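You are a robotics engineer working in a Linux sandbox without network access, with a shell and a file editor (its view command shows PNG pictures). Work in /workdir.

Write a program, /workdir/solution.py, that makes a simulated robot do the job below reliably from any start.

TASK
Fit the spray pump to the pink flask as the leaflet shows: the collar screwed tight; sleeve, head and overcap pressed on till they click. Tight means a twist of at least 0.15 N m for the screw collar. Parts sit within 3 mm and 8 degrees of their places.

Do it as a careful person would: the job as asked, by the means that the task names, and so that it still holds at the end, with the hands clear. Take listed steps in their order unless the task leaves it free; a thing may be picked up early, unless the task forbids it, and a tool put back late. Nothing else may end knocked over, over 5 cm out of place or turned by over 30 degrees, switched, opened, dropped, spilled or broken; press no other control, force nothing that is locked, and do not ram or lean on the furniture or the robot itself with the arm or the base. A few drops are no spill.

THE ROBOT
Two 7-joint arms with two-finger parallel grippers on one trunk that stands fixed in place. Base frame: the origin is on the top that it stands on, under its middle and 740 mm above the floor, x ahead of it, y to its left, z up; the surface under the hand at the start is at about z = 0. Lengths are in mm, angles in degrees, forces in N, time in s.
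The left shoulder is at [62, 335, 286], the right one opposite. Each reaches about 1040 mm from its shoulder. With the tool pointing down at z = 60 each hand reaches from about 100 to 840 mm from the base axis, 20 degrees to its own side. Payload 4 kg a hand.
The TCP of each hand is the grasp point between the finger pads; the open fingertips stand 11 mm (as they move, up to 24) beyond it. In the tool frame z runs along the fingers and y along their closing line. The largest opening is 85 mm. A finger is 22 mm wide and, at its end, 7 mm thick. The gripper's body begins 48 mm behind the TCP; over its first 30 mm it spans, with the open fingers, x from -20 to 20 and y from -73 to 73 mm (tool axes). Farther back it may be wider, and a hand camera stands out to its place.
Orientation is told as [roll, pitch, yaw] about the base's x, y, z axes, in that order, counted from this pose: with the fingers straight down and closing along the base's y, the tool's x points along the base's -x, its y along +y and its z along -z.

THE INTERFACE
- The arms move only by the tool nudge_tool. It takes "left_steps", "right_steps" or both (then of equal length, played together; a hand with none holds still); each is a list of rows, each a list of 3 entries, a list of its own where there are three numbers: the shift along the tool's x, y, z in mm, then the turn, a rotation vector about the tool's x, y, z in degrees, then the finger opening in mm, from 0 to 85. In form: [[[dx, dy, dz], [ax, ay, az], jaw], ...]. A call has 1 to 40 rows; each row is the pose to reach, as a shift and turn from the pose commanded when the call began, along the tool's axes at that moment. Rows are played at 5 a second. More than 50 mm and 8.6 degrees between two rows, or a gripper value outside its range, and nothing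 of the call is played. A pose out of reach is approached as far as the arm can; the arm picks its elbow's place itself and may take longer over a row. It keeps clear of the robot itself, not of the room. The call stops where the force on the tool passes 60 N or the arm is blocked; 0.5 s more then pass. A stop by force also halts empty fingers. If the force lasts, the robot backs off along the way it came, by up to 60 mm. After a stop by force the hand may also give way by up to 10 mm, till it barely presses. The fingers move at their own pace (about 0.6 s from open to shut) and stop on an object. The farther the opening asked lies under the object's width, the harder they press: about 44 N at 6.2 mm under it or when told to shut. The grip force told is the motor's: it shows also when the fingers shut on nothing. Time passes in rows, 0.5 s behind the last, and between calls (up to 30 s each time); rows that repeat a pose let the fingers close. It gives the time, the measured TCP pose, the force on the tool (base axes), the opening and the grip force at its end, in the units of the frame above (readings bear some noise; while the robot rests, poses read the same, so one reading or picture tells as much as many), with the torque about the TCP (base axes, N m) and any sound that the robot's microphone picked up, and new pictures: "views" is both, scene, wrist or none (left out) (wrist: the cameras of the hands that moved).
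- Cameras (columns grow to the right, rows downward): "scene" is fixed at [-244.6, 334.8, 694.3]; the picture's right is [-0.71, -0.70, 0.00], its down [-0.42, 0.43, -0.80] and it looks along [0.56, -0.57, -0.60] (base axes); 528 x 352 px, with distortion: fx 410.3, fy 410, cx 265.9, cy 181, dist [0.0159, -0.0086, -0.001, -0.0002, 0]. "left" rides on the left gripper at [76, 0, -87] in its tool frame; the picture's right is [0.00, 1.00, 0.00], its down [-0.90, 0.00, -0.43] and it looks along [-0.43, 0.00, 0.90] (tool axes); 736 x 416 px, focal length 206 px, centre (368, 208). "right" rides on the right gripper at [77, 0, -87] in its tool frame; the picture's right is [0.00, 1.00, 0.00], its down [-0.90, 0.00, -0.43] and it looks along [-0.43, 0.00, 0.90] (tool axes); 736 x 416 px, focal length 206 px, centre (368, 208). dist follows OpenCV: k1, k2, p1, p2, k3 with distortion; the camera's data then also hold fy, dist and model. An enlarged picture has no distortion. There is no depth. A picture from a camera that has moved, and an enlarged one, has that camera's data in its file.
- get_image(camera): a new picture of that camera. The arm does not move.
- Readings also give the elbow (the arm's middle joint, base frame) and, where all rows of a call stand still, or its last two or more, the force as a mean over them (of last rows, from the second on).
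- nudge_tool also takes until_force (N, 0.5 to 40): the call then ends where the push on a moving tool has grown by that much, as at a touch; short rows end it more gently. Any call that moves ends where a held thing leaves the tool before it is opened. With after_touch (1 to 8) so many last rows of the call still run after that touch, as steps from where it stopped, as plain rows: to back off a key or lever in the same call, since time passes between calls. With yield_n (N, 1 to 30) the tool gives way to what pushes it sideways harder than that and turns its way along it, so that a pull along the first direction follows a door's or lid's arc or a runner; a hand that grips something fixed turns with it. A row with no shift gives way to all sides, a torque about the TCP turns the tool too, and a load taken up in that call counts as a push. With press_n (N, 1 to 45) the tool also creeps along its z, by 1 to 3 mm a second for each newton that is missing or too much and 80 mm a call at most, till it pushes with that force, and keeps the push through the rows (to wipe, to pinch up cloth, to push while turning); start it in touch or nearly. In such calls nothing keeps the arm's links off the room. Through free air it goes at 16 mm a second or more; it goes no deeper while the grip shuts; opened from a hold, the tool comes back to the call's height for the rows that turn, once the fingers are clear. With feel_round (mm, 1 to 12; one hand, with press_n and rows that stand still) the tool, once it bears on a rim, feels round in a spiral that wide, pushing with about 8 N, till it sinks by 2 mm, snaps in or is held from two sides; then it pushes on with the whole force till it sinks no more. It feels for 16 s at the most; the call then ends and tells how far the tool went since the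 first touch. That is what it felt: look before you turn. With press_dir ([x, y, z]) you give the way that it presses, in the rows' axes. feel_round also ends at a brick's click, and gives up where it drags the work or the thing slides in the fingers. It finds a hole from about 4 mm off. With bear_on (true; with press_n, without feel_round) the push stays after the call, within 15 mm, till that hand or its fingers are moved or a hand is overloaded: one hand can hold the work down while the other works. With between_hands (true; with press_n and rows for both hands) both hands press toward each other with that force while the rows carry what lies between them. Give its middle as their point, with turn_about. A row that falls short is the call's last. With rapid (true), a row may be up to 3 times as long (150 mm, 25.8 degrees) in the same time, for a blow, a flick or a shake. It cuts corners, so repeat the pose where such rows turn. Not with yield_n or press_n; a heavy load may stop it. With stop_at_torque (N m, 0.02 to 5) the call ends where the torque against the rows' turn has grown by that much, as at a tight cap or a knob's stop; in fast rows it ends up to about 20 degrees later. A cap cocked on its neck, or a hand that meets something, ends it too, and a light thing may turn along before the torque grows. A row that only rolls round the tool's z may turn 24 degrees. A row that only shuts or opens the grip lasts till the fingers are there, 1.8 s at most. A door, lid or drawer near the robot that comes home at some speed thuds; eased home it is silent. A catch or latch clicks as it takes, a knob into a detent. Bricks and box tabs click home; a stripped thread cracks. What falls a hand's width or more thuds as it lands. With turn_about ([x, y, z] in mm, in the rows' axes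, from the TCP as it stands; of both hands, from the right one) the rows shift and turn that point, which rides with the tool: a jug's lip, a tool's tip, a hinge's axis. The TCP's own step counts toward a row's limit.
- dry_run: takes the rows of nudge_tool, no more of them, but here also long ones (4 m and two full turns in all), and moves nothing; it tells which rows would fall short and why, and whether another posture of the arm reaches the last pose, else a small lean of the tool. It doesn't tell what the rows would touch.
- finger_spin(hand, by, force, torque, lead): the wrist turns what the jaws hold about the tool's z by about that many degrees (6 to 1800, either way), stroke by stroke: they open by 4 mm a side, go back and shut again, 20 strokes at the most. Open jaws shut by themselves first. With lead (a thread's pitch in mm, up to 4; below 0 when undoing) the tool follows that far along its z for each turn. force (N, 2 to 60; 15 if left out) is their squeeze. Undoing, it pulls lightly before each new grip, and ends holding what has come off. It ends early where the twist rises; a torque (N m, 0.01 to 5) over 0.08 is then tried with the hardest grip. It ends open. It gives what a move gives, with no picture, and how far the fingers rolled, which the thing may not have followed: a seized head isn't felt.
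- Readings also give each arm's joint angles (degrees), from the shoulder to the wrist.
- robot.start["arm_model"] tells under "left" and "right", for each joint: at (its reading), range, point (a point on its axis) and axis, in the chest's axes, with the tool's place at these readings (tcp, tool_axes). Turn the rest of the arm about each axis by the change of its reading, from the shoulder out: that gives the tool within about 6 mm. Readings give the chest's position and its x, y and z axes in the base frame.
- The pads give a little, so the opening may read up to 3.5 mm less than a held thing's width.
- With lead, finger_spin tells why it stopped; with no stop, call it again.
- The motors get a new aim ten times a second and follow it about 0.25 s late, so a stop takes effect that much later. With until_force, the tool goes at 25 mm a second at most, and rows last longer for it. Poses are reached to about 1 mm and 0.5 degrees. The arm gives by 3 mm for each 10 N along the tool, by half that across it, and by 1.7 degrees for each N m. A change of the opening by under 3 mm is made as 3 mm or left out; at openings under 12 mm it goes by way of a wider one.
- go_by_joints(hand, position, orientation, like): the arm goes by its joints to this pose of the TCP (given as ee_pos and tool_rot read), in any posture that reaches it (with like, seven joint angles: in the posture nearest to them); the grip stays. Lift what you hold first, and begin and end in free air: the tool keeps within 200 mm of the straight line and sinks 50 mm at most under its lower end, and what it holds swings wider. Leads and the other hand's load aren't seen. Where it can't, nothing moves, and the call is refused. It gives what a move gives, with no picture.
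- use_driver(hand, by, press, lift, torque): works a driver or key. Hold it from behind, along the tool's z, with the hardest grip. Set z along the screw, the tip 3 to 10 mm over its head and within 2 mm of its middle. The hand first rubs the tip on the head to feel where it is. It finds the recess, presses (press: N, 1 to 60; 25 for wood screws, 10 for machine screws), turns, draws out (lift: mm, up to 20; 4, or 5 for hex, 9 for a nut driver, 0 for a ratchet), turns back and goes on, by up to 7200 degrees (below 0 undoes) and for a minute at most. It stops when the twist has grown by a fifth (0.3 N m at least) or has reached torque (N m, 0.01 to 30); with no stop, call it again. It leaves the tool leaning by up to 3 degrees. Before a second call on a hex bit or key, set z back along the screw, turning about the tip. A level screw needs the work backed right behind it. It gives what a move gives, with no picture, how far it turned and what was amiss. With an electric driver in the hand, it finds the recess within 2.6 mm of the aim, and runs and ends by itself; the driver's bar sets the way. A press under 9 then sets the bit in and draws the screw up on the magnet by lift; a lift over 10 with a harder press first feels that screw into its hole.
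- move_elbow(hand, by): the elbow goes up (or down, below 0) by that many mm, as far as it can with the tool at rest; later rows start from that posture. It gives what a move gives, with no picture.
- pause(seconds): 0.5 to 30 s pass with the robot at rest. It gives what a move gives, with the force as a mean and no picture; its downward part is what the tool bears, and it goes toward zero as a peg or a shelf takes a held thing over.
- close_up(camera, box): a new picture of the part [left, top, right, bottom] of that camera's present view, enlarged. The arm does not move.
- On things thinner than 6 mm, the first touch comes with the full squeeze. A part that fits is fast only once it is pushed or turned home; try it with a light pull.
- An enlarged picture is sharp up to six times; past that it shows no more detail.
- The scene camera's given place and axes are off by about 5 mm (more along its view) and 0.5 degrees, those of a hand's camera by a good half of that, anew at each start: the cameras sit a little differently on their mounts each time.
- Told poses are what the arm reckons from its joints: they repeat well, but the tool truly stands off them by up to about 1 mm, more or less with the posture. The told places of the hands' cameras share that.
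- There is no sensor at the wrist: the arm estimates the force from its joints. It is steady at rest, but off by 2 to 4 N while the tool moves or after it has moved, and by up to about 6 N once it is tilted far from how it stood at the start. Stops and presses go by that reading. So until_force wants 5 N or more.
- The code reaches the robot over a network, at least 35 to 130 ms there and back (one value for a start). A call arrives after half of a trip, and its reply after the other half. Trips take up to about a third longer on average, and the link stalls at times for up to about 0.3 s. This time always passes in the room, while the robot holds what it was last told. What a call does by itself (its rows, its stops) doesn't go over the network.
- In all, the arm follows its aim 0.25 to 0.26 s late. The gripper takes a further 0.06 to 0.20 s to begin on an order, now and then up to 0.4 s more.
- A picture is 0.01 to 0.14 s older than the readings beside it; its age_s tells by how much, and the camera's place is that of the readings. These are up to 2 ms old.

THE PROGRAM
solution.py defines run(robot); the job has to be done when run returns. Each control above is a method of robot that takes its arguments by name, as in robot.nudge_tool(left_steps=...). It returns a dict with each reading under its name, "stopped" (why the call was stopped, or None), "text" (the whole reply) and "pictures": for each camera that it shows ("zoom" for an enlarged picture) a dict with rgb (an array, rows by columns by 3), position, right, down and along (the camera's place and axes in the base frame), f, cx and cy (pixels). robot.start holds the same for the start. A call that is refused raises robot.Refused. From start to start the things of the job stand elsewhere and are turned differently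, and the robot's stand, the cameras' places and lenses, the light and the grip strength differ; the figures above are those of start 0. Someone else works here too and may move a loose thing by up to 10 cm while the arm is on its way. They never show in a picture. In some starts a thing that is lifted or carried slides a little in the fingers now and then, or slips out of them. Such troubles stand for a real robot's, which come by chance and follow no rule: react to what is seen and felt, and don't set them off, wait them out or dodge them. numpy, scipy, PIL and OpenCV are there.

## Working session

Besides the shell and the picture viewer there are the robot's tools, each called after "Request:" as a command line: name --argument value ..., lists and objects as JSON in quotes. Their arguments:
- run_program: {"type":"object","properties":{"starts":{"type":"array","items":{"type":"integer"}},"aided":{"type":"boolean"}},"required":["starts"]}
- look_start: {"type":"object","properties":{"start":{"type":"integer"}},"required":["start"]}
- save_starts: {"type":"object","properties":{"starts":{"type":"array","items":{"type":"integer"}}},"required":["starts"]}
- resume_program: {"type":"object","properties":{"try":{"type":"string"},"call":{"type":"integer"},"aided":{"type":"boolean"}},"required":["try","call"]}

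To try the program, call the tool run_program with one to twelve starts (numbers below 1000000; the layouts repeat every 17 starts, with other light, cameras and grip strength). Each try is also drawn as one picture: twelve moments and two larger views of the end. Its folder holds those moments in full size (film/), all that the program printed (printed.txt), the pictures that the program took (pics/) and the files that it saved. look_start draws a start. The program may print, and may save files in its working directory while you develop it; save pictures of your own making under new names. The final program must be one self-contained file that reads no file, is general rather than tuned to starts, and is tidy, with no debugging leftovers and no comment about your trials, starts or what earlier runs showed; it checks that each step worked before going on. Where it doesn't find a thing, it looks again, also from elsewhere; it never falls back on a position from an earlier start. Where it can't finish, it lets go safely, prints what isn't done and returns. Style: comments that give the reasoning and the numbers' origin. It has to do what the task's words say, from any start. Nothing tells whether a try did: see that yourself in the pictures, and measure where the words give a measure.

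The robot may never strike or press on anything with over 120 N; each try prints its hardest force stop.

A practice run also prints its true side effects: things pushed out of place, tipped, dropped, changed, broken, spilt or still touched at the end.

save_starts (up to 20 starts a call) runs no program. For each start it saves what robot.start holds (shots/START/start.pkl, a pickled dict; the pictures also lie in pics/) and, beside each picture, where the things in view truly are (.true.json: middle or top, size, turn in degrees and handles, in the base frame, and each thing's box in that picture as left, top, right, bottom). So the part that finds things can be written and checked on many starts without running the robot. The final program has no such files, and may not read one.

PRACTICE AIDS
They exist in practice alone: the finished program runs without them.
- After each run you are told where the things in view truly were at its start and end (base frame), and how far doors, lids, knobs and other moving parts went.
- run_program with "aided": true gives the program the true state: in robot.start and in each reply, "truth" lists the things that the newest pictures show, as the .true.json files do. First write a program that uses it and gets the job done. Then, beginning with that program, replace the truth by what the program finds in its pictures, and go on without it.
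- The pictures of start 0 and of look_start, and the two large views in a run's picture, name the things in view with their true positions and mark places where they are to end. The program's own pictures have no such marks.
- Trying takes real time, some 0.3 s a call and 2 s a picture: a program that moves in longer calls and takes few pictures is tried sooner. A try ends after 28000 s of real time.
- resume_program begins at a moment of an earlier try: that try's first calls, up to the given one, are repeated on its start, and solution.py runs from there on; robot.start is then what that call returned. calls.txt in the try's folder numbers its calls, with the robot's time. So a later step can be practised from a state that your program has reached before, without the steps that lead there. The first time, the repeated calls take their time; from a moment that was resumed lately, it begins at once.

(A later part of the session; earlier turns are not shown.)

```bash
cd /workdir; cat src/70_job.py dev/log.py dev/lib.py dev/sub.py
```

```text
# ---------------------------------------------------------------------------
# The job
# ---------------------------------------------------------------------------

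# What each part has to be centred on.
MATES = {SEAL: NECK, BODY: SEAL, SPRING: BODY, PISTON: BODY, COLLAR: PISTON,
         SLEEVE: COLLAR, HEAD: PISTON, OVERCAP: SLEEVE}
# The opening at which the fingertips bear on a part's top, and pass what stands out of it.
PRESSING = {SEAL: 12, BODY: 8, PISTON: 0, SLEEVE: 18.5, HEAD: 0, OVERCAP: 10}
CLICKING = (SLEEVE, HEAD, OVERCAP)
# A push fit takes 45 N at most, and the robot stops at 60.
FIRM = 50.0
# The arm gives by 3 mm for each 10 N along the tool.
STIFFNESS = 10 / 3
# Well over the 0.15 N m that count as tight; the thread's pitch in mm.
TORQUE, PITCH = 0.25, 2.5


class Fitter(Handler):
    def stack(self, last=None):
        """The pieces on the neck that may show from outside."""
        keys = sorted((key for key in self.fitted() if key is not SPRING), key=lambda key: key is last)
        return [self.things[key][0] for key in keys]

    def upright(self, part, height):
        return Piece(part.shape, self.rim + height * UP)

    def goals(self, part):
        return [(self.upright(part, part.let_go), spin) for spin in range(0, 360, 15)]

    def align(self, arm, part):
        """Both cameras look at the held part over its mate. Gives the pose in which it is let go."""
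        piece, stack, observer = arm.held.moved(*arm.pose), self.stack(MATES[part]), self.other(arm)
        mate = stack[-1].rings(8)
        points = np.concatenate([piece.rings(8), mate[mate[:, 2] > stack[-1].most[2] - 10]])
        views = self.looks(observer, 2, points, 8, elevations=(30, 45, 60), without=self.fitted())
        self.rest(observer)
        views.insert(0, self.view(arm, points, 8, self.fitted()))
        piece, share, offset = fit_in_hand(part, views, piece, arm.pose.axes, stack)
        if share < 0.3:
            raise Trouble(f"the {part.name} does not sit in the fingers as it should")
        arm.held = piece.seen_from(*arm.pose)
        # The flask has a millimetre of play in its stand.
        self.rim = self.rim + offset * [1, 1, 0]
        for key in self.fitted():
            self.things[key] = [self.things[key][0].shifted(offset * [1, 1, 0])]
        axes = swing(piece.axis, UP) @ arm.pose.axes
        return Pose(self.rim + (part.let_go + offset[2]) * UP - axes @ arm.held.foot, axes)

    def slip(self, arm, part):
        """By how much the held part has shifted in the hand's own picture."""
        piece = arm.held.moved(*arm.pose)
        view = for_fitting(part, self.view(arm, piece.rings(8), 8), piece.centre)
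        shifts = grid(6, 6, 0, step=0.2) @ view.axes.T
        return np.linalg.norm(shifts[np.argmax(scores([view], piece, shifts) - np.linalg.norm(shifts, axis=1))])

    def insert(self, arm, part, pose):
        """Lowers the held part to the pose, or as far as the fingers allow; False if it doesn't go in."""
        hands, depth = Hands(arm.opening, self.opening), part.entry - part.let_go
        for short in np.arange(0, depth - 2.4, 0.25):
            if hands.room(pose.shifted(short * UP), self.solids()) > 0.8:
                break
        else:
            raise Trouble(f"the {part.name} sits too deep in the fingers")
        above, end = pose.shifted((depth + 1.5) * UP), pose.shifted(short * UP)
        arm.settle(above.raised_to(arm.pose.origin[2]))
        if not arm.feel(above, 8):
            return False
        arm.settle(above)
        if self.slip(arm, part) > 1:
            return False
        # The seal and the piston rub all the way in.
        arm.feel(end, {SEAL: 18, PISTON: 25}.get(part, 12))
        return arm.pose.origin[2] - pose.origin[2] < max(min(depth - 2, short + 2.5), depth / 2)

    def put_on(self, arm, part):
        rise = max(piece.most[2] for piece in self.stack()) + 12 - RIM - part.let_go
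        self.carry(arm, self.goals(part), rise)
        for _ in range(5):
            pose = self.align(arm, part)
            hover = pose.shifted(rise * UP)
            distance, turned = arm.pose.gap_to(hover)
            if distance > 25 or turned > 12:
                self.carry(arm, self.goals(part), rise)
            elif distance < 4 and turned < 3 and self.insert(arm, part, pose):
                self.things[part] = [arm.held.moved(*arm.pose)]
                self.let_go(arm)
                return
            else:
                arm.follow(line(arm.pose, hover, 4))
        raise Trouble(f"the {part.name} does not go on")

    def free_arm(self):
        """The arm that is out already, or else the nearer one."""
        return next((arm for arm in self.arms if arm.pose.gap_to(arm.home)[0] > 10), None) or self.nearer(self.rim)

    def inspect(self, part):
        """The part as it stands on the neck, or None if it doesn't."""
        points = self.upright(part, part.seat + 3).rings(8)
        views = self.looks(self.free_arm(), 2, points[points[:, 2] > RIM - 15], 12, elevations=(40, 55, 30),
                           without=[part] + self.fitted())
        views = [view.behind(self.stack()) for view in views]
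        # How much of it shows depends on its height, so the fit starts from several.
        pieces = [settled(views, self.upright(part, height), (2, 2))
                  for height in np.arange(part.seat, min(part.entry, part.seat + 20), 3)]
        piece = max(pieces, key=lambda piece: support(views, piece)[1])
        if support(views, piece)[0] < 0.35 or colour_share(part, views, piece) < 0.25 or piece.tilt > 12:
            return None
        self.things[part] = [piece]
        return piece

    def reach_down(self, part, piece, opening, height, aside=0, twist=0):
        """Brings a hand straight down till its fingertips are at a height of a piece on
        the neck, with room for its wrist to twist by so much. Gives the arm."""
        held, options = Piece(part.shape, [0, aside, fingertip(opening) + height], -UP), []
        piece, rise = Piece(part.shape, piece.centre - part.shape.middle * UP), part.shape.high - height + 30
        for arm in self.arms:
            for cost, pose in self.placings(arm, held, opening, [(piece, spin) for spin in range(0, 360, 20)],
                                            [part] + self.fitted(), rise):
                halfway = arm.posture(Pose(pose.origin, turn(UP, twist / 2) @ pose.axes))
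                options.append((cost + abs(halfway[2]) / 40 + (arm is not self.free_arm()), arm, pose))
        for _, arm, pose in sorted(options, key=lambda option: option[0])[:12]:
            self.rest(self.other(arm))
            if self.travel(arm, pose.shifted(rise * UP), then=[pose]):
                break
        else:
            raise Trouble(f"no hand gets over the {part.name}")
        # Open fingers leave the camera a view of it.
        arm.set_jaw(max(opening, 2 * part.shape.radius + 10))
        pose = pose.shifted((self.sharpen(arm, part, piece).centre - piece.centre) * [1, 1, 0])
        arm.set_jaw(opening)
        self.opening = opening
        above = pose.shifted((max(part.shape.high - height, 0) + 3) * UP)
        arm.follow(line(arm.pose, above, 10))
        arm.settle(above)
        if not arm.feel(pose, 8):
            raise Trouble(f"the fingers met something over the {part.name}")
        arm.settle(pose)
        return arm

    def press(self, part, piece):
        """Pushes a part home with the fingertips, adding 6 N at a time."""
        # The piston's thin stem goes under one finger, not into the crack between both.
        arm = self.reach_down(part, piece, PRESSING[part], part.shape.high + 2, aside=3.5 * (part is PISTON))
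        start, free = arm.pose, arm.force
        home = RIM + part.seat + part.shape.high + fingertip(PRESSING[part])
        while arm.pose.origin[2] > home - 3:
            borne = (arm.force - free)[2]
            clicked = any(each.clicked for each in self.arms)
            if borne > FIRM or borne > 20 and (clicked if part in CLICKING else arm.pose.origin[2] < home + 0.5):
                break
            step = min(6, FIRM + 1.5 - borne) / STIFFNESS
            if arm.play([Pose(np.append(start.origin[:2], arm.pose.origin[2] - step), start.axes)], rest=1)["stopped"]:
                break
        arm.back_off(STAND_BACK)

    def screw(self, piece):
        """Screws the collar down; True once it is tight."""
        width = 2 * COLLAR.shape.radius
        arm = self.reach_down(COLLAR, piece, width + 10, 6)
        self.grip(arm, COLLAR, width)
        # One turn more than its height asks for lets it find the thread's start.
        degrees = 360 * (max(piece.foot[2] - RIM - COLLAR.seat, 0) / PITCH + 1)
        reply = arm.read(self.robot.finger_spin(hand=arm.side, by=degrees, force=20, torque=TORQUE, lead=PITCH))
        arm.jaw = arm.opening
        self.let_go(arm)
        return "torque asked for" in reply["text"]

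    def label_side(self):
        """The bearing of the flask's label: the broad side that shows less pink."""
        pink = {}
        for sign in (1, -1):
            points = self.on_table(grid(12, 0, 12, step=4) + [0, 19 * sign, 67])
            side = self.places[FLASK][2] + 90 * sign
            view = self.look(self.free_arm(), points, 20, elevations=(45, 30), side=side)
            pink[side] = sampled(view, coloured(view, "pink"), points)[0].mean() if view else 0.5
        return min(pink, key=pink.get)

    def nozzle(self, piece, front):
        """The nozzle's bearing, from a look that has it near the head's middle."""
        sides = [front + by for by in (0, 120, -120, 180, 60, -60)]
        while sides:
            side = sides.pop(0)
            view = self.look(self.free_arm(), piece.rings(8), 8, 160, (30, 45), without=[HEAD], side=side)
            dark, bearing = nozzle_in(view, piece) if view else (0, 0)
            if dark > 0.25:
                if abs(wrap(bearing - azimuth(view.eye - piece.foot))) < 45 or abs(wrap(bearing - side)) < 20:
                    return bearing
                sides.insert(0, bearing)
        raise Trouble("the head's nozzle does not show")

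    def aim(self, piece):
        """Turns the loose head on its stem till the nozzle faces the label's side, as on the leaflet."""
        front, width = self.label_side(), 2 * HEAD.shape.radius
        for _ in range(4):
            twist = wrap(front - self.nozzle(piece, front))
            if abs(twist) < 3.5:
                return
            arm = self.reach_down(HEAD, piece, width + 10, 4, twist=twist)
            self.grip(arm, HEAD, width)
            arm.follow([Pose(arm.pose.origin, turn(UP, by) @ arm.pose.axes)
                        for by in np.linspace(0, twist, int(abs(twist) / 6) + 2)])
            self.let_go(arm)
        raise Trouble("the head does not turn")

    def spring_is_in(self):
        self.look(self.free_arm(), self.rim + grid(4, 4, 0, step=4), 10, 170, (90, 80))
        return True

    def is_home(self, part, piece):
        return piece is not None and abs(piece.centre[2] - self.upright(part, part.seat).centre[2]) < 1.5 \
            and piece.tilt < 5

    def fasten(self, part):
        """Brings a part home that has been put on. True if it is, None if it isn't on at all."""
        if part is SPRING:
            return self.spring_is_in() or None
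        piece = self.inspect(part)
        if piece is None:
            return None
        if part is COLLAR:
            if not self.screw(piece):
                return False
        elif part in (BODY, PISTON) and self.is_home(part, piece):
            return True
        else:
            if part is HEAD and not any(arm.clicked for arm in self.arms):
                self.aim(piece)
            self.press(part, piece)
        return self.is_home(part, self.inspect(part))

    def install(self, part):
        for arm in self.arms:
            arm.clicked = False
        on = False
        for _ in range(7):
            try:
                if not on:
                    self.put_on(self.fetch(part, self.goals(part)), part)
                    on = True
                home = self.fasten(part)
                if home:
                    self.things[part] = [self.upright(part, part.seat)]
                    self.loose.remove(part)
                    return
                if home is None:
                    on, self.spots[part] = False, [self.upright(part, part.entry).centre]
            except (Trouble, self.robot.Refused) as trouble:
                print(f"Trying again, as {trouble}.")
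                self.withdraw(part)
        raise Trouble(f"the {part.name} does not go home")


def run(robot):
    fitter = Fitter(robot)
    try:
        fitter.explore()
        for part in PARTS:
            fitter.install(part)
    except (Trouble, Missing, robot.Refused) as trouble:
        print(f"Stopped, as {trouble}. Not fitted: {', '.join(part.name for part in fitter.loose)}.")
    fitter.withdraw((fitter.loose or PARTS)[0])


# ---- DEV ONLY -------------------------------------------------------------
import os, pickle, time, json, traceback
np.set_printoptions(precision=2, suppress=True, legacy='1.21')
TRUTH = {}; NOW = [0.0, 0]
TN = dict(zip(PARTS, ['neck seal','pump body','pump spring','pump piston','screw collar','collar sleeve','spray head','spray overcap']))
_print = print
def log(*a):
    with open('log.txt', 'a') as f: _print(f'{NOW[0]:5.0f} [{NOW[1]}]', *a, file=f)
def print(*a): log('PRINT', *a); _print(*a)
class Spy:
    STD = ('time', 'left_', 'right_', 'chest', 'head pan', 'left joints', 'right joints')
    def __init__(s, robot):
        s.r, s.start, s.Refused = robot, robot.start, robot.Refused
        s.note(robot.start)
    def note(s, r):
        for t in r.get('truth') or []: TRUTH[t['name']] = t
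        if 'time' in r: NOW[0] = float(r['time'])
    def __getattr__(s, name):
        def call(**kw):
            NOW[1] += 1
            try: r = getattr(s.r, name)(**kw)
            except s.Refused as e: log('   ! REFUSED', name, str(e)[:200]); raise
            s.note(r)
            x = ' | '.join(l for l in r['text'].split('\n') if l and not l.startswith(s.STD) and not l.startswith('stops so far'))
            if name not in ('close_up', 'get_image') and x and (name != 'dry_run' or 'short' in x): log('   !', name, x[:230])
            return r
        return call
def brief(x):
    if isinstance(x, (Part, Fixture)): return x.name
    if isinstance(x, Arm): return x.side
    if isinstance(x, Piece): return f'<{x.foot} ax{x.axis}>'
    if isinstance(x, Pose): return f'({x.origin} t{x.tilt:.1f} y{azimuth(x.axes[:,0]):.0f})'
    if isinstance(x, Grasp): return f'G({x.arm.side} held{brief(x.hold.held)} spin{x.spin} open{x.opening:.0f})'
    if isinstance(x, Answer): return f'A({x.score:.0f} {x.support:.2f} {brief(x.piece)})'
    if isinstance(x, View): return 'V'
    if isinstance(x, (float, np.floating)): return f'{x:.2f}'
    if isinstance(x, np.ndarray): return str(x) if x.size <= 6 else '..'
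    if isinstance(x, (list, tuple)): return '[' + ' '.join(brief(y) for y in x) + ']' if len(x) <= 3 else f'[{len(x)}]'
    if isinstance(x, dict): return '{}'
    return str(x)
def truth(a):
    for x in a:
        if isinstance(x, Part) and TN[x] in TRUTH: t = TRUTH[TN[x]]; return f"  T{t['centre']} tilt{t['tilt']} z{t['foot_top_z']}"
    return ''
def _strip(x):
    if isinstance(x, View): return x.but(cache={})
    if isinstance(x, list): return [_strip(y) for y in x]
    return x.name if isinstance(x, Part) else x
class _P(pickle.Pickler):
    def reducer_override(s, o):
        if isinstance(o, (View, Box, Piece, Shape)): return dict, ({'_cls': type(o).__name__, **o.__dict__},)
        return NotImplemented
def keep(tag, a):
    os.makedirs('k', exist_ok=True); _P(open(f'k/{NOW[1]:04d}_{tag}.pkl', 'wb')).dump([_strip(x) for x in a])
def traced(f, name, method, save=False, extra=None, args=True):
    def g(*a, **k):
        b = a[1:] if method else a
        if save: keep(name + ''.join('_' + x.name.split()[-1] for x in b[:1] if isinstance(x, Part)), b)
        t0 = time.process_time()
        try: r = f(*a, **k)
        except Exception as e: log(name, *map(brief, b), 'RAISED', repr(e)[:150] + truth(b)); raise
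        log(name, *(map(brief, b) if args else ()), '->', brief(r), extra(*a) if extra else '', truth(b), f'cpu{time.process_time()-t0:.0f}' if time.process_time() - t0 > 3 else '')
        return r
    return g
def _forces(s, *a): return ' '.join(f'F{x.force}' for x in s.arms if x.pose.gap_to(x.home)[0] > 10)
for n, e in dict(unfold=None, calibrate=lambda s, a: f'{a.camera_error} rim{s.rim}', survey=lambda s, *a: ' '.join(f'{k.name}{v}' for k, v in s.places.items()) + '\n        ' + ' '.join(f'{k.name}{v[0].round() if v else None}' for k, v in s.spots.items()),
                 examine=None, sharpen=None, take=lambda s, p, g: f'w{g.arm.opening} {brief(g.arm.pose)}', carry=None, set_down=None, withdraw=None, rehome=None, align=lambda s, a, p: f'now{brief(a.pose)} held{brief(a.held)}', slip=None,
                 insert=lambda s, a, *r: f'at{a.pose.origin} F{a.force}', inspect=None, reach_down=None, press=None, screw=None, label_side=None, nozzle=None, install=None).items():
    setattr(Fitter, n, traced(getattr(Fitter, n), n, True, extra=e))
for n, sv in dict(recognise=False, fit_in_hand=True, nozzle_in=True).items(): globals()[n] = traced(globals()[n], n, False, sv, args=False)
_cs = colour_share
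def colour_share(part, views, piece):
    r = _cs(part, views, piece); keep('seen_' + part.name.split()[-1], [part, views, piece]); log(f'   colour {r:.2f} support {support([for_fitting(part, v, piece.centre) for v in views], piece)[0]:.2f}'); return r
_pick = Fitter.pick
def pick(s, part, piece, goals, lying, free):
    r = _pick(s, part, piece, goals, lying, free)
    if r is None: log('pick NONE', part.name, lying, free)
    return r
Fitter.pick = pick
_look = Fitter.look
def look(s, arm, points, *a, **k):
    r = _look(s, arm, points, *a, **k)
    if r is None: log('look NONE', arm.side, points.mean(0))
    return r
Fitter.look = look
_play = Arm.play
def play(s, poses, rest=2, **o):
    r = _play(s, poses, rest, **o)
    if (rest == 1 and not o) or (o and np.linalg.norm(s.force) > 6): log(f'      {s.pose.origin} F{s.force}')
    return r
Arm.play = play
_run = run
def run(robot):
    try: _run(Spy(robot))
    except Exception: log(traceback.format_exc()); raise
    log('END cpu', time.process_time())
import glob, pickle, sys, json, os, time
for f in sorted(glob.glob('/workdir/src/*.py')): exec(compile(open(f).read(), f, 'exec'))
np.set_printoptions(precision=2, suppress=True)
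def rundir(run): return run if run.startswith('/') else glob.glob(f'/workdir/runs/{run}')[-1]
def views(run, tag='*'):
    out=[]
    for f in sorted(glob.glob(f'{rundir(run)}/z/*_{tag}.pkl')):
        z=pickle.load(open(f,'rb')); v=View(z['rgb'],z['eye'],z['axes'],z['focal'],z['centre']); v.z=z; t=table_tint(v.rgb); v.table=t if t is not None else np.array([-.35,-.03,4.84]); v.n=int(os.path.basename(f)[:3]); out.append(v)
    return out
def tr(run): return json.load(open(f'{rundir(run)}/truth.json'))
def bgr(v, k=1, g=0.8):
    im=(255*(np.clip(v.rgb[..., ::-1],0,255)/255.)**g).astype('u1').copy()
    return im if k==1 else cv2.resize(im,None,fx=k,fy=k,interpolation=cv2.INTER_CUBIC if k>1 else cv2.INTER_AREA)
def over(v, solids, k=1, im=None, col=(0,255,0)):
    im=bgr(v,k) if im is None else im
    P=lambda p: tuple(int(x) for x in np.rint(((v.project(p)+.5)*k-.5)*8).clip(-1e5,1e5))
    for s in solids:
        if isinstance(s,Box):
            c=s.corners()
            for i in range(8):
                for b in (1,2,4):
                    if not i&b and min((c[[i,i|b]]-v.eye)@v.axes[:,2])>10: cv2.line(im,P(c[i]),P(c[i|b]),col,1,cv2.LINE_AA,3)
        else:
            t=Trace(v,s,max(0.8,4/v.scale(s.centre)/k))
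            for p in t.points: cv2.circle(im,P(p),5,col,-1,cv2.LINE_AA,3)
    return im
def crop(v, im, p, size, k=1):
    c=(v.project(p)+.5)*k; size=(size,size) if np.isscalar(size) else size
    return cv2.getRectSubPix(im,size,(float(c[0]),float(c[1])))
def label(im,t): cv2.putText(im,str(t),(2,12),0,.42,(0,255,255),1,cv2.LINE_AA); return im
def stack(ims, cols):
    H=max(i.shape[0] for i in ims); W=max(i.shape[1] for i in ims)
    ims=[cv2.copyMakeBorder(i,0,H-i.shape[0],0,W-i.shape[1],0) for i in ims]
    while len(ims)%cols: ims.append(ims[0]*0)
    return np.vstack([np.hstack(ims[i:i+cols]) for i in range(0,len(ims),cols)])
def show(ims, cols): cv2.imwrite('/workdir/pics/m.png', stack(ims, cols))
FIX={'leaflet':LEAFLET,'square spray flask':FLASK,'pump holder':PUMP_HOLDER,'closure holder':CLOSURE_HOLDER}
def world(T):
    out=[]
    for n,m in FIX.items():
        if n in T: out+=m.stood(*T[n]['centre'][:2],T[n]['yaw'])
    return out
RUNS=sorted((os.path.basename(d) for d in glob.glob('/workdir/runs/01[56]_start*')), key=lambda r:int(r.split('start')[1]))
NAMES=dict(zip(['neck seal','pump body','pump spring','pump piston','screw collar','collar sleeve','spray head','spray overcap'],PARTS))
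def _undo(x):
    if isinstance(x,dict) and '_cls' in x:
        o=object.__new__(globals()[x['_cls']]); o.__dict__.update({k:_undo(v) for k,v in x.items() if k!='_cls'}); return o
    if isinstance(x,list): return [_undo(y) for y in x]
    if isinstance(x,str): return {p.name:p for p in PARTS}.get(x,x)
    return x
def kept(run,pat): return [(os.path.basename(f)[:-4],_undo(pickle.load(open(f,'rb')))) for f in sorted(glob.glob(f'{rundir(run)}/k/{pat}.pkl'))]
def sub(f,a,b):
    f='/workdir/'+f; s=open(f).read(); assert s.count(a)==1,(f,a,s.count(a)); open(f,'w').write(s.replace(a,b))
def cut(f,a,b,new):
    """replace from the start of a up to (not including) b; b None = end"""
    f='/workdir/'+f; s=open(f).read(); i=s.index(a); j=len(s) if b is None else s.index(b,i); open(f,'w').write(s[:i]+new+s[j:])
```

```bash
cd /workdir; ls runs/ | tail -8; grep -v "^ *[0-9]* \[[0-9]*\]       " runs/017_start15/log.txt | cut -c1-220 | sed -n 1,140p
```

```text
016_start30
016_start31
016_start32
016_start33
017_start15
017_start4
017_start9
018_start15
   11 [3] rehome left -> None   
   19 [4] rehome right -> None   
   19 [4] unfold -> None   
   60 [34] calibrate left -> None [ 0.63  0.86 -0.91  0.09  0.26 -0.37] rim[349.11 100.44 108.  ]  
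   86 [54] calibrate right -> None [ 1.24  0.17  3.76  0.   -0.08 -0.2 ] rim[349.85  99.8  108.  ]  
  118 [82] survey [4] -> None flask[349.48 100.02 269.94] walls[347.15 104.7  271.32] leaflet[587.73  82.89 266.54] pump holder[318.96 300.6  289.57] closure holder[ 339.74 -120.31  270.22]
        sleeve[426. -33.  12.] seal[432. 383.   6.] piston[342. 235.  23.] overcap[ 264. -262.   19.] collar[441. 154.  12.] head[ 354. -265.    7.] pump body[293. 363.  92.] spring[436. 238.   4.]  cpu7
  135 [90] recognise -> [A(134 0.74 <[431.21 383.14   0.35] ax[-0.  0.  1.]>) A(12 0.33 <[431.25 383.05   9.6 ] ax[ 0. -0. -1.]>)]    T[432.0, 383.0, 5.0] tilt0 z[0.0, 10.0] 
  135 [90]    colour 0.80 support 0.74
  135 [90] examine seal [431.83 382.99   6.  ] [0] -> <[431.21 383.14   0.  ] ax[-0.  0.  1.]>    T[432.0, 383.0, 5.0] tilt0 z[0.0, 10.0] 
  144 [94] sharpen left seal <[431.21 383.14   0.  ] ax[-0.  0.  1.]> -> <[431.28 383.24   0.  ] ax[-0.  0.  1.]>    T[432.0, 383.0, 5.0] tilt0 z[0.0, 10.0] 
  157 [103] take seal G(left held<[ 0.    0.   28.69] ax[ 0.  0. -1.]> spin0 open32) -> None w21.6 ([431.1 383.3  66.4] t0.2 y90)   T[431.0, 383.0, 43.0] tilt0 z[38.0, 48.0] 
  157 [104]    ! dry_run left hand would fall short: row 15, 16, 17 (row 15: joint 6, 7 at its end (1 is at the shoulder); short by 3.0 mm and 31.0 degrees; another posture of the arm reaches the last pose)
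  157 [105]    ! dry_run left hand would fall short: row 28, 29, 30, 31, 32, 33, 34, 35, 36 (row 28: joint 6, 7 at its end (1 is at the shoulder); short by 2.0 mm and 40.0 degrees; another posture of the arm reaches the 
  157 [106]    ! dry_run left hand would fall short: row 28, 29, 30, 31, 32, 33, 34 (row 28: joint 6, 7 at its end (1 is at the shoulder); short by 2.0 mm and 42.0 degrees; another posture of the arm reaches the last pos
  157 [107]    ! dry_run left hand would fall short: row 28, 29, 30, 31, 32 (row 28: joint 6, 7 at its end (1 is at the shoulder); short by 3.0 mm and 45.0 degrees; another posture of the arm reaches the last pose)
  165 [109] carry left [24] 15.50 -> ([349.44  99.44 132.9 ] t0.3 y-90)   
  177 [118] fit_in_hand -> [<[348.57 101.02 118.98] ax[-0.   -0.01  1.  ]> 0.62 [-0.85  0.82 -0.44]]    T[350.0, 100.0, 124.0] tilt0 z[119.0, 129.0] 
  177 [118] align left seal -> ([349.94  99.31 132.79] t0.4 y-90) now([349.4  99.3 147.7] t0.5 y-90) held<[-1.52  0.98 28.72] ax[ 0.01 -0.   -1.  ]>   T[350.0, 100.0, 124.0] tilt0 z[119.0, 129.0] 
  186 [126] slip left seal -> 0.20    T[350.0, 100.0, 115.0] tilt1 z[109.0, 120.0] 
  188 [127] insert left seal ([349.94  99.31 132.79] t0.4 y-90) -> False at[350.1  99.1 135.3] F[-0.6 -1.2  4.9]   T[350.0, 100.0, 112.0] tilt1 z[107.0, 117.0] 
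  202 [137] fit_in_hand -> [<[348.84 101.3  116.31] ax[-0.  0.  1.]> 0.53 [-0.15  0.94  0.34]]    T[350.0, 100.0, 122.0] tilt1 z[117.0, 127.0] 
  202 [137] align left seal -> ([349.77  99.91 133.82] t0.1 y-90) now([349.7  99.8 145.3] t0.3 y-90) held<[-1.61  0.96 28.98] ax[-0. -0. -1.]>   T[350.0, 100.0, 122.0] tilt1 z[117.0, 127.0] 
  216 [147] fit_in_hand -> [<[348.76 101.07 121.04] ax[-0.    0.01  1.  ]> 0.42 [-0.38 -0.56 -0.35]]    T[350.0, 100.0, 126.0] tilt1 z[120.0, 131.0] 
  216 [147] align left seal -> ([349.34  99.26 132.29] t0.4 y-90) now([349.6  99.6 149.2] t0.3 y-90) held<[-1.57  0.94 28.15] ax[-0.01 -0.   -1.  ]>   T[350.0, 100.0, 126.0] tilt1 z[120.0, 131.0] 
  226 [156] slip left seal -> 0.40    T[349.0, 100.0, 114.0] tilt1 z[108.0, 119.0] 
  228 [157] insert left seal ([349.34  99.26 132.29] t0.4 y-90) -> False at[350.4  99.1 135.2] F[-0.4  0.7  2.6]   T[351.0, 100.0, 112.0] tilt1 z[107.0, 117.0] 
  240 [167] fit_in_hand -> [<[347.59 101.13 117.58] ax[ 0.   -0.01  1.  ]> 0.63 [ 0.76  0.28 -0.5 ]]    T[349.0, 100.0, 123.0] tilt0 z[118.0, 128.0] 
  240 [167] align left seal -> ([350.01  99.57 132.84] t0.2 y-90) now([348.5  99.2 146.4] t0.5 y-90) held<[-1.68  0.86 28.84] ax[-0. -0. -1.]>   T[349.0, 100.0, 123.0] tilt0 z[118.0, 128.0] 
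  250 [175] slip left seal -> 0.20    T[350.0, 100.0, 114.0] tilt1 z[109.0, 119.0] 
  251 [176] insert left seal ([350.01  99.57 132.84] t0.2 y-90) -> False at[350.   99.  135.4] F[-0.6  0.8  4.8]   T[350.0, 100.0, 112.0] tilt1 z[107.0, 117.0] 
  265 [186] fit_in_hand -> [<[348.97 101.35 117.02] ax[-0. -0.  1.]> 0.38 [0.13 0.73 0.32]]    T[350.0, 100.0, 123.0] tilt1 z[118.0, 128.0] 
  265 [186] align left seal -> ([350.02 100.58 133.9 ] t0.1 y-90) now([349.6  99.9 146.1] t0.1 y-90) held<[-1.45  0.68 29.08] ax[ 0. -0. -1.]>   T[350.0, 100.0, 123.0] tilt1 z[118.0, 128.0] 
  274 [194] slip left seal -> 0.45    T[351.0, 101.0, 116.0] tilt1 z[111.0, 121.0] 
  276 [195] insert left seal ([350.02 100.58 133.9 ] t0.1 y-90) -> True at[349.6  99.8 135.4] F[-1.4  1.1  2.1]   T[350.0, 100.0, 112.0] tilt1 z[107.0, 117.0] 
  286 [203]    colour 0.76 support 0.79
  286 [203] inspect seal -> <[348.92  99.55 107.04] ax[0. 0. 1.]>    T[350.0, 99.0, 112.0] tilt1 z[107.0, 117.0] 
  291 [206] sharpen left seal <[348.92  99.57 107.04] ax[0. 0. 1.]> -> <[348.88  99.78 107.04] ax[ 0. -0.  1.]>    T[350.0, 99.0, 112.0] tilt1 z[107.0, 117.0] 
  303 [215] reach_down seal <[348.92  99.55 107.04] ax[0. 0. 1.]> 12 12.00 -> left    T[350.0, 99.0, 112.0] tilt1 z[107.0, 117.0] 
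  316 [227] press seal <[348.92  99.55 107.04] ax[0. 0. 1.]> -> None    T[349.0, 100.0, 105.0] tilt0 z[100.0, 110.0] 
  322 [233]    colour 0.84 support 0.79
  322 [233] inspect seal -> <[348.29  99.87 100.13] ax[-0.    0.01  1.  ]>    T[349.0, 100.0, 105.0] tilt0 z[100.0, 110.0] 
  322 [233] install seal -> None    T[349.0, 100.0, 105.0] tilt0 z[100.0, 110.0] cpu9
  330 [239] recognise -> [A(128 0.78 <[295.94 364.69   8.  ] ax[ 0. -0.  1.]>) A(-7 0.19 <[292.86 362.96 100.84] ax[-0.  0. -1.]>)]    T[296.0, 365.0, 54.0] tilt1 z[8.0, 100.0] 
  330 [239]    colour 0.66 support 0.78
  330 [239] examine pump body [292.73 362.93  92.  ] [5] -> <[295.94 364.69   8.  ] ax[ 0. -0.  1.]>    T[296.0, 365.0, 54.0] tilt1 z[8.0, 100.0] 
  336 [243] sharpen left pump body <[295.94 364.69   8.  ] ax[ 0. -0.  1.]> -> <[295.79 364.7    8.  ] ax[ 0. -0.  1.]>    T[296.0, 365.0, 54.0] tilt1 z[8.0, 100.0] 
  354 [252] take pump body G(left held<[ 23.77   0.   105.94] ax[-0.26  0.   -0.97]> spin300 open31) -> None w20.3 ([299.5 366.9 227.4] t14.9 y30)   T[297.0, 365.0, 165.0] tilt0 z[119.0, 212.0] 
  357 [254] carry left [24] 98.00 -> ([349.54 106.31 132.  ] t15.0 y90)   
  370 [263] fit_in_hand -> [<[349.24 103.68 122.66] ax[-0.01  0.    1.  ]> 0.74 [-1.03 -1.42  0.59]]    T[350.0, 103.0, 168.0] tilt1 z[122.0, 214.0] 
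  370 [263] align left pump body -> ([349.2  102.82 131.93] t14.8 y90) now([349.2 106.4 230. ] t15.1 y90) held<[ 25.33  -0.31 104.34] ax[-0.26 -0.01 -0.97]>   T[350.0, 103.0, 168.0] tilt1 z[122.0, 214.0] 
  391 [275] slip left pump body -> 0.00    T[349.0, 101.0, 97.0] tilt0 z[51.0, 144.0] 
  396 [277] insert left pump body ([349.2  102.82 131.93] t14.8 y90) -> True at[349.5 102.2 141.8] F[-1.9  2.  11.2]   T[353.0, 100.0, 82.0] tilt4 z[35.0, 129.0] 
  406 [285]    colour 0.74 support 0.80
  406 [285] inspect pump body -> <[348.22  99.8   19.9 ] ax[0.   0.01 1.  ]>    T[349.0, 100.0, 66.0] tilt0 z[20.0, 112.0] 
  406 [285] install pump body -> None    T[349.0, 100.0, 66.0] tilt0 z[20.0, 112.0] cpu4
  414 [291] recognise -> [A(34 0.66 <[435.16 237.34  17.5 ] ax[ 0.  0. -1.]>) A(34 0.66 <[435.15 237.32  -0.42] ax[-0. -0.  1.]>)]    T[436.0, 237.0, 9.0] tilt0 z[0.0, 18.0] 
  414 [291]    colour 0.83 support 0.66
  414 [291] examine spring [435.63 237.56   4.  ] [0] -> <[435.16 237.34  18.  ] ax[ 0.  0. -1.]>    T[436.0, 237.0, 9.0] tilt0 z[0.0, 18.0] 
  419 [295] sharpen left spring <[435.16 237.34   0.  ] ax[-0. -0.  1.]> -> <[435.2  238.03  -0.  ] ax[-0. -0.  1.]>    T[436.0, 237.0, 9.0] tilt0 z[0.0, 18.0] 
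  437 [307] take spring G(left held<[ 0.    0.   33.26] ax[ 0.  0. -1.]> spin0 open16) -> None w6.4 ([435.1 238.2  70.3] t0.1 y90)   T[435.0, 237.0, 46.0] tilt1 z[37.0, 55.0] 
  437 [308]    ! dry_run left hand would fall short: row 15, 16, 17, 18 (row 15: joint 6, 7 at its end (1 is at the shoulder); short by 2.0 mm and 37.0 degrees; another posture of the arm reaches the last pose)
  437 [309]    ! dry_run left hand would fall short: row 28, 29, 30, 31, 32, 33, 34, 35, 36 (row 28: joint 6, 7 at its end (1 is at the shoulder); short by 2.0 mm and 44.0 degrees; another posture of the arm reaches the 
  437 [310]    ! dry_run left hand would fall short: row 28, 29, 30, 31, 32, 33, 34 (row 28: joint 6, 7 at its end (1 is at the shoulder); short by 3.0 mm and 45.0 degrees; another posture of the arm reaches the last pos
  437 [311]    ! dry_run left hand would fall short: row 28, 29, 30, 31, 32 (row 28: joint 6, 7 at its end (1 is at the shoulder); short by 2.0 mm and 46.0 degrees; another posture of the arm reaches the last pose)
  437 [312]    ! dry_run left hand would fall short: row 27, 28, 29, 30 (row 27: joint 6, 7 at its end (1 is at the shoulder); short by 3.0 mm and 54.0 degrees; another posture of the arm reaches the last pose)
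  445 [314] carry left [24] 19.50 -> ([348.04 100.13 137.6 ] t0.1 y-75)   
  454 [323] fit_in_hand -> [<[346.92 101.77 123.56] ax[ 0.02 -0.07  1.  ]> 0.34 [ 0.16 -0.34 -0.12]]    T[348.0, 101.0, 132.0] tilt0 z[123.0, 141.0] 
  454 [323] align left spring -> ([348.73 101.06 137.66] t4.2 y-75) now([347.8 100.3 156.8] t0.1 y-75) held<[-1.71  0.47 33.24] ax[ 0.07 -0.   -1.  ]>   T[348.0, 101.0, 132.0] tilt0 z[123.0, 141.0] 
  470 [333] fit_in_hand -> [<[350.63  99.03 126.65] ax[-0.   -0.01  1.  ]> 0.38 [-0.05  0.22 -0.15]]    T[350.0, 101.0, 132.0] tilt4 z[123.0, 142.0] 
  470 [333] align left spring -> ([347.32 102.79 135.08] t4.9 y-75) now([349.5 101.1 157.4] t4.4 y-75) held<[-0.07 -0.45 30.83] ax[ 0.08 -0.   -1.  ]>   T[350.0, 101.0, 132.0] tilt4 z[123.0, 142.0] 
  481 [342] slip left spring -> 2.67    T[347.0, 102.0, 120.0] tilt5 z[111.0, 129.0] 
  481 [342] insert left spring ([347.32 102.79 135.08] t4.9 y-75) -> False at[347.2 102.8 145. ] F[-0.2  0.2 -0.7]   T[347.0, 102.0, 120.0] tilt5 z[111.0, 129.0] 
  499 [352] fit_in_hand -> [<[348.59 101.17 123.08] ax[ 0.01 -0.05  1.  ]> 0.33 [-0.2   0.14 -0.16]]    T[348.0, 102.0, 129.0] tilt5 z[120.0, 138.0] 
  499 [352] align left spring -> ([346.7  104.12 135.  ] t8.0 y-75) now([347.4 103.  153.9] t4.8 y-75) held<[-0.52 -0.53 30.89] ax[ 0.14 -0.   -0.99]>   T[348.0, 102.0, 129.0] tilt5 z[120.0, 138.0] 
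  514 [362] fit_in_hand -> [<[347.48 101.47 123.16] ax[ 0.01 -0.03  1.  ]> 0.40 [-0.21 -0.1  -0.37]]    T[348.0, 102.0, 130.0] tilt8 z[120.0, 139.0] 
  514 [362] align left spring -> ([347.22 104.09 135.48] t9.7 y-75) now([346.9 104.2 154.6] t8.1 y-75) held<[-1.67  0.24 31.52] ax[ 0.17 -0.   -0.99]>   T[348.0, 102.0, 130.0] tilt8 z[120.0, 139.0] 
  525 [370] slip left spring -> 0.00    T[348.0, 101.0, 120.0] tilt9 z[110.0, 129.0] 
  527 [371] insert left spring ([347.22 104.09 135.48] t9.7 y-75) -> True at[346.9 104.6 138. ] F[-0.2  0.3 -0.4]   T[348.0, 102.0, 113.0] tilt10 z[103.0, 123.0] 
  533 [376] install spring -> None    T[349.0, 99.0, 95.0] tilt0 z[86.0, 104.0] cpu9
  539 [382] recognise -> [A(57 0.83 <[342.09 234.63  16.15] ax[ 0. -0.  1.]>) A(8 0.36 <[342.07 234.6   47.17] ax[-0.  0. -1.]>)]    T[343.0, 234.0, 30.0] tilt0 z[16.0, 44.0] 
  539 [382]    colour 0.72 support 0.83
  539 [382] examine piston [341.92 234.62  23.  ] [4] -> <[342.09 234.63  16.  ] ax[ 0. -0.  1.]>    T[343.0, 234.0, 30.0] tilt0 z[16.0, 44.0] 
  552 [388] sharpen right piston <[342.09 234.63  16.  ] ax[ 0. -0.  1.]> -> <[342.83 234.14  16.  ] ax[ 0. -0.  1.]>    T[343.0, 234.0, 30.0] tilt0 z[16.0, 44.0] 
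  571 [400] take piston G(right held<[ 0.    0.   38.17] ax[ 0.  0. -1.]> spin0 open17) -> None w4.0 ([342.4 234.8  92. ] t0.4 y90)   T[343.0, 234.0, 67.0] tilt1 z[53.0, 81.0] 
  574 [402] carry right [24] 20.00 -> ([348.22 101.27 142.8 ] t0.3 y90)   
  593 [411] rehome left -> None   
  593 [412] fit_in_hand -> [<[348.43  99.59 123.99] ax[0. 0. 1.]> 0.65 [ 0.57 -0.79  0.24]]    T[349.0, 100.0, 138.0] tilt0 z[124.0, 152.0] 
  593 [412] align right piston -> ([348.55 100.91 142.55] t0.3 y90) now([348.5 100.9 162.3] t0.1 y90) held<[-1.25 -0.13 38.31] ax[ 0.    0.01 -1.  ]>   T[349.0, 100.0, 138.0] tilt0 z[124.0, 152.0] 
  601 [418] slip right piston -> 0.20    T[349.0, 100.0, 127.0] tilt1 z[113.0, 141.0] 
  603 [419] insert right piston ([348.55 100.91 142.55] t0.3 y90) -> True at[349.  101.  145.6] F[-0.3  0.5  5.1]   T[349.0, 100.0, 121.0] tilt1 z[107.0, 135.0] 
  613 [427]    colour 0.72 support 0.74
  613 [427] inspect piston -> <[349.48 100.13 106.86] ax[-0.01 -0.01  1.  ]>    T[349.0, 100.0, 121.0] tilt1 z[107.0, 135.0] 
  616 [430] sharpen right piston <[349.33 100.01 106.86] ax[0. 0. 1.]> -> <[348.85  99.39 106.86] ax[ 0. -0.  1.]>    T[349.0, 100.0, 121.0] tilt1 z[107.0, 135.0] 
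  628 [439] reach_down piston <[349.48 100.13 106.86] ax[-0.01 -0.01  1.  ]> 0 30.00 -> right    T[349.0, 100.0, 121.0] tilt1 z[107.0, 135.0] 
  641 [452] press piston <[349.48 100.13 106.86] ax[-0.01 -0.01  1.  ]> -> None    T[349.0, 99.0, 117.0] tilt4 z[103.0, 131.0] 
  647 [458]    colour 0.72 support 0.71
  647 [458] inspect piston -> <[349.32  98.76 102.93] ax[-0.05 -0.04  1.  ]>    T[349.0, 99.0, 117.0] tilt4 z[103.0, 131.0] 
  647 [458] install piston -> None    T[349.0, 99.0, 117.0] tilt4 z[103.0, 131.0] cpu5
  658 [466] recognise -> [A(141 0.63 <[439.2  154.31  -0.03] ax[-0.  0.  1.]>) A(65 0.47 <[439.28 154.52  20.29] ax[ 0. -0. -1.]>)]    T[440.0, 154.0, 13.0] tilt0 z[0.0, 25.0] 
  658 [466]    colour 0.79 support 0.63
  658 [466] examine collar [441.21 153.5   12.  ] [0] -> <[439.2  154.31   0.  ] ax[-0.  0.  1.]>    T[440.0, 154.0, 13.0] tilt0 z[0.0, 25.0] 
  667 [470] sharpen left collar <[439.2  154.31   0.  ] ax[-0.  0.  1.]> -> <[439.29 154.41   0.  ] ax[-0.  0.  1.]>    T[440.0, 154.0, 13.0] tilt0 z[0.0, 25.0] 
  682 [479] take collar G(left held<[ 0.   0.  30.9] ax[ 0.  0. -1.]> spin0 open37) -> None w26.9 ([439.7 154.5  68.1] t0.1 y90)   T[440.0, 154.0, 50.0] tilt0 z[37.0, 62.0] 
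  682 [480]    ! dry_run left hand would fall short: row 15, 16, 17, 18 (row 15: joint 6, 7 at its end (1 is at the shoulder); short by 1.0 mm and 41.0 degrees; another posture of the arm reaches the last pose)
  682 [481]    ! dry_run left hand would fall short: row 15, 16, 17, 18, 19 (row 15: joint 6, 7 at its end (1 is at the shoulder); short by 2.0 mm and 41.0 degrees; another posture of the arm reaches the last pose)
  682 [482]    ! dry_run left hand would fall short: row 29, 30, 31, 32, 33, 34, 35 (row 29: joint 6, 7 at its end (1 is at the shoulder); short by 1.0 mm and 48.0 degrees; another posture of the arm reaches the last pos
  682 [483]    ! dry_run left hand would fall short: row 29, 30, 31, 32, 33 (row 29: joint 6, 7 at its end (1 is at the shoulder); short by 1.0 mm and 48.0 degrees; another posture of the arm reaches the last pose)
  682 [484]    ! dry_run left hand would fall short: row 28, 29, 30, 31 (row 28: joint 6, 7 at its end (1 is at the shoulder); short by 1.0 mm and 56.0 degrees; another posture of the arm reaches the last pose)
  690 [486] carry left [24] 42.00 -> ([348.54  99.92 133.1 ] t0.1 y-75)   
  699 [495] fit_in_hand -> [<[347.24 100.34 144.27] ax[ 0. -0.  1.]> 0.69 [-0.49  0.28 -0.18]]    T[348.0, 100.0, 157.0] tilt0 z[144.0, 169.0] 
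  699 [495] align left collar -> ([349.05  99.36 132.85] t0.2 y-75) now([348.2  99.7 175.3] t0.2 y-75) held<[-0.98  0.71 31.03] ax[ 0.  0. -1.]>   T[348.0, 100.0, 157.0] tilt0 z[144.0, 169.0] 
  713 [505] slip left collar -> 0.20    T[349.0, 99.0, 128.0] tilt0 z[115.0, 140.0] 
  717 [507] insert left collar ([349.05  99.36 132.85] t0.2 y-75) -> True at[349.5  99.9 130.6] F[ 3.6 -2.5  5.9]   T[350.0, 100.0, 115.0] tilt0 z[102.0, 127.0] 
  727 [515]    colour 0.94 support 0.74
  727 [515] inspect collar -> <[349.01 100.7  102.45] ax[0. 0. 1.]>    T[350.0, 100.0, 115.0] tilt0 z[102.0, 127.0] 
  733 [518] sharpen left collar <[349.05 100.73 102.45] ax[0. 0. 1.]> -> <[349.19 100.65 102.45] ax[ 0. -0.  1.]>    T[350.0, 100.0, 115.0] tilt0 z[102.0, 127.0] 
  744 [525] reach_down collar <[349.01 100.7  102.45] ax[0. 0. 1.]> 37.30 6 -> left    T[350.0, 100.0, 115.0] tilt0 z[102.0, 127.0] 
  816 [527]    ! finger_spin fingers rolled: 893.0 | strokes: 7 | stopped: the twist at the wrist rose to the torque asked for
  819 [529] screw <[349.01 100.7  102.45] ax[0. 0. 1.]> -> True   
  825 [535]    colour 0.81 support 0.64
  825 [535] inspect collar -> <[349.52 100.61  94.89] ax[0. 0. 1.]>    T[350.0, 100.0, 107.0] tilt0 z[95.0, 120.0] 
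  825 [535] install collar -> None    T[350.0, 100.0, 107.0] tilt0 z[95.0, 120.0] cpu6
  835 [543] recognise -> [A(272 0.74 <[424.73 -33.17  -0.11] ax[0. 0. 1.]>) A(123 0.51 <[424.71 -33.15  21.34] ax[ 0.  0. -1.]>)]    T[425.0, -33.0, 11.0] tilt0 z[0.0, 23.0] 
  835 [543]    colour 0.75 support 0.74
  835 [543] examine sleeve [425.7  -33.06  12.  ] [0] -> <[424.73 -33.17   0.  ] ax[0. 0. 1.]>    T[425.0, -33.0, 11.0] tilt0 z[0.0, 23.0] 
  847 [549] sharpen left sleeve <[424.73 -33.17   0.  ] ax[0. 0. 1.]> -> <[424.13 -32.5   -0.  ] ax[-0. -0.  1.]>    T[425.0, -33.0, 11.0] tilt0 z[0.0, 23.0] 
  865 [561] take sleeve G(left held<[ 0.    0.   31.83] ax[ 0.  0. -1.]> spin102 open42) -> None w31.7 ([423.6 -32.3  68.5] t0.0 y-168)   T[424.0, -32.0, 48.0] tilt0 z[37.0, 60.0] 
  868 [563] carry left [24] 47.00 -> ([347.63 100.15 128.7 ] t0.0 y-150)   
  878 [572] fit_in_hand -> [<[347.3  100.98 144.59] ax[ 0. -0.  1.]> 0.72 [ 1.24  0.63 -0.13]]    T[348.0, 101.0, 156.0] tilt0 z[144.0, 167.0] 
  878 [572] align left sleeve -> ([350.3  100.21 127.68] t0.1 y-150) now([348.3 100.5 175.4] t0.2 y-150) held<[ 0.63  0.81 30.81] ax[-0.  0. -1.]>   T[348.0, 101.0, 156.0] tilt0 z[144.0, 167.0] 
  893 [582] slip left sleeve -> 0.20    T[350.0, 100.0, 127.0] tilt0 z[116.0, 138.0] 
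  897 [584] insert left sleeve ([350.3  100.21 127.68] t0.1 y-150) -> True at[350.9 100.3 128.1] F[1.5 0.3 1.9]   T[351.0, 100.0, 108.0] tilt0 z[97.0, 120.0] 
  907 [592]    colour 0.62 support 0.64
  907 [592] inspect sleeve -> <[349.31 100.44  95.94] ax[ 0. -0.  1.]>    T[350.0, 100.0, 107.0] tilt0 z[96.0, 118.0] 
  910 [595] sharpen left sleeve <[349.34 100.39  95.94] ax[0. 0. 1.]> -> <[349.36 100.48  95.94] ax[-0.  0.  1.]>    T[350.0, 100.0, 107.0] tilt0 z[96.0, 118.0] 
  922 [604] reach_down sleeve <[349.31 100.44  95.94] ax[ 0. -0.  1.]> 18.50 24.50 -> left    T[350.0, 100.0, 107.0] tilt0 z[96.0, 118.0] 
  928 [610]    ! nudge_tool heard: snap
  931 [612] press sleeve <[349.31 100.44  95.94] ax[ 0. -0.  1.]> -> None    T[350.0, 100.0, 106.0] tilt0 z[95.0, 117.0] 
  937 [618]    colour 0.68 support 0.74
```

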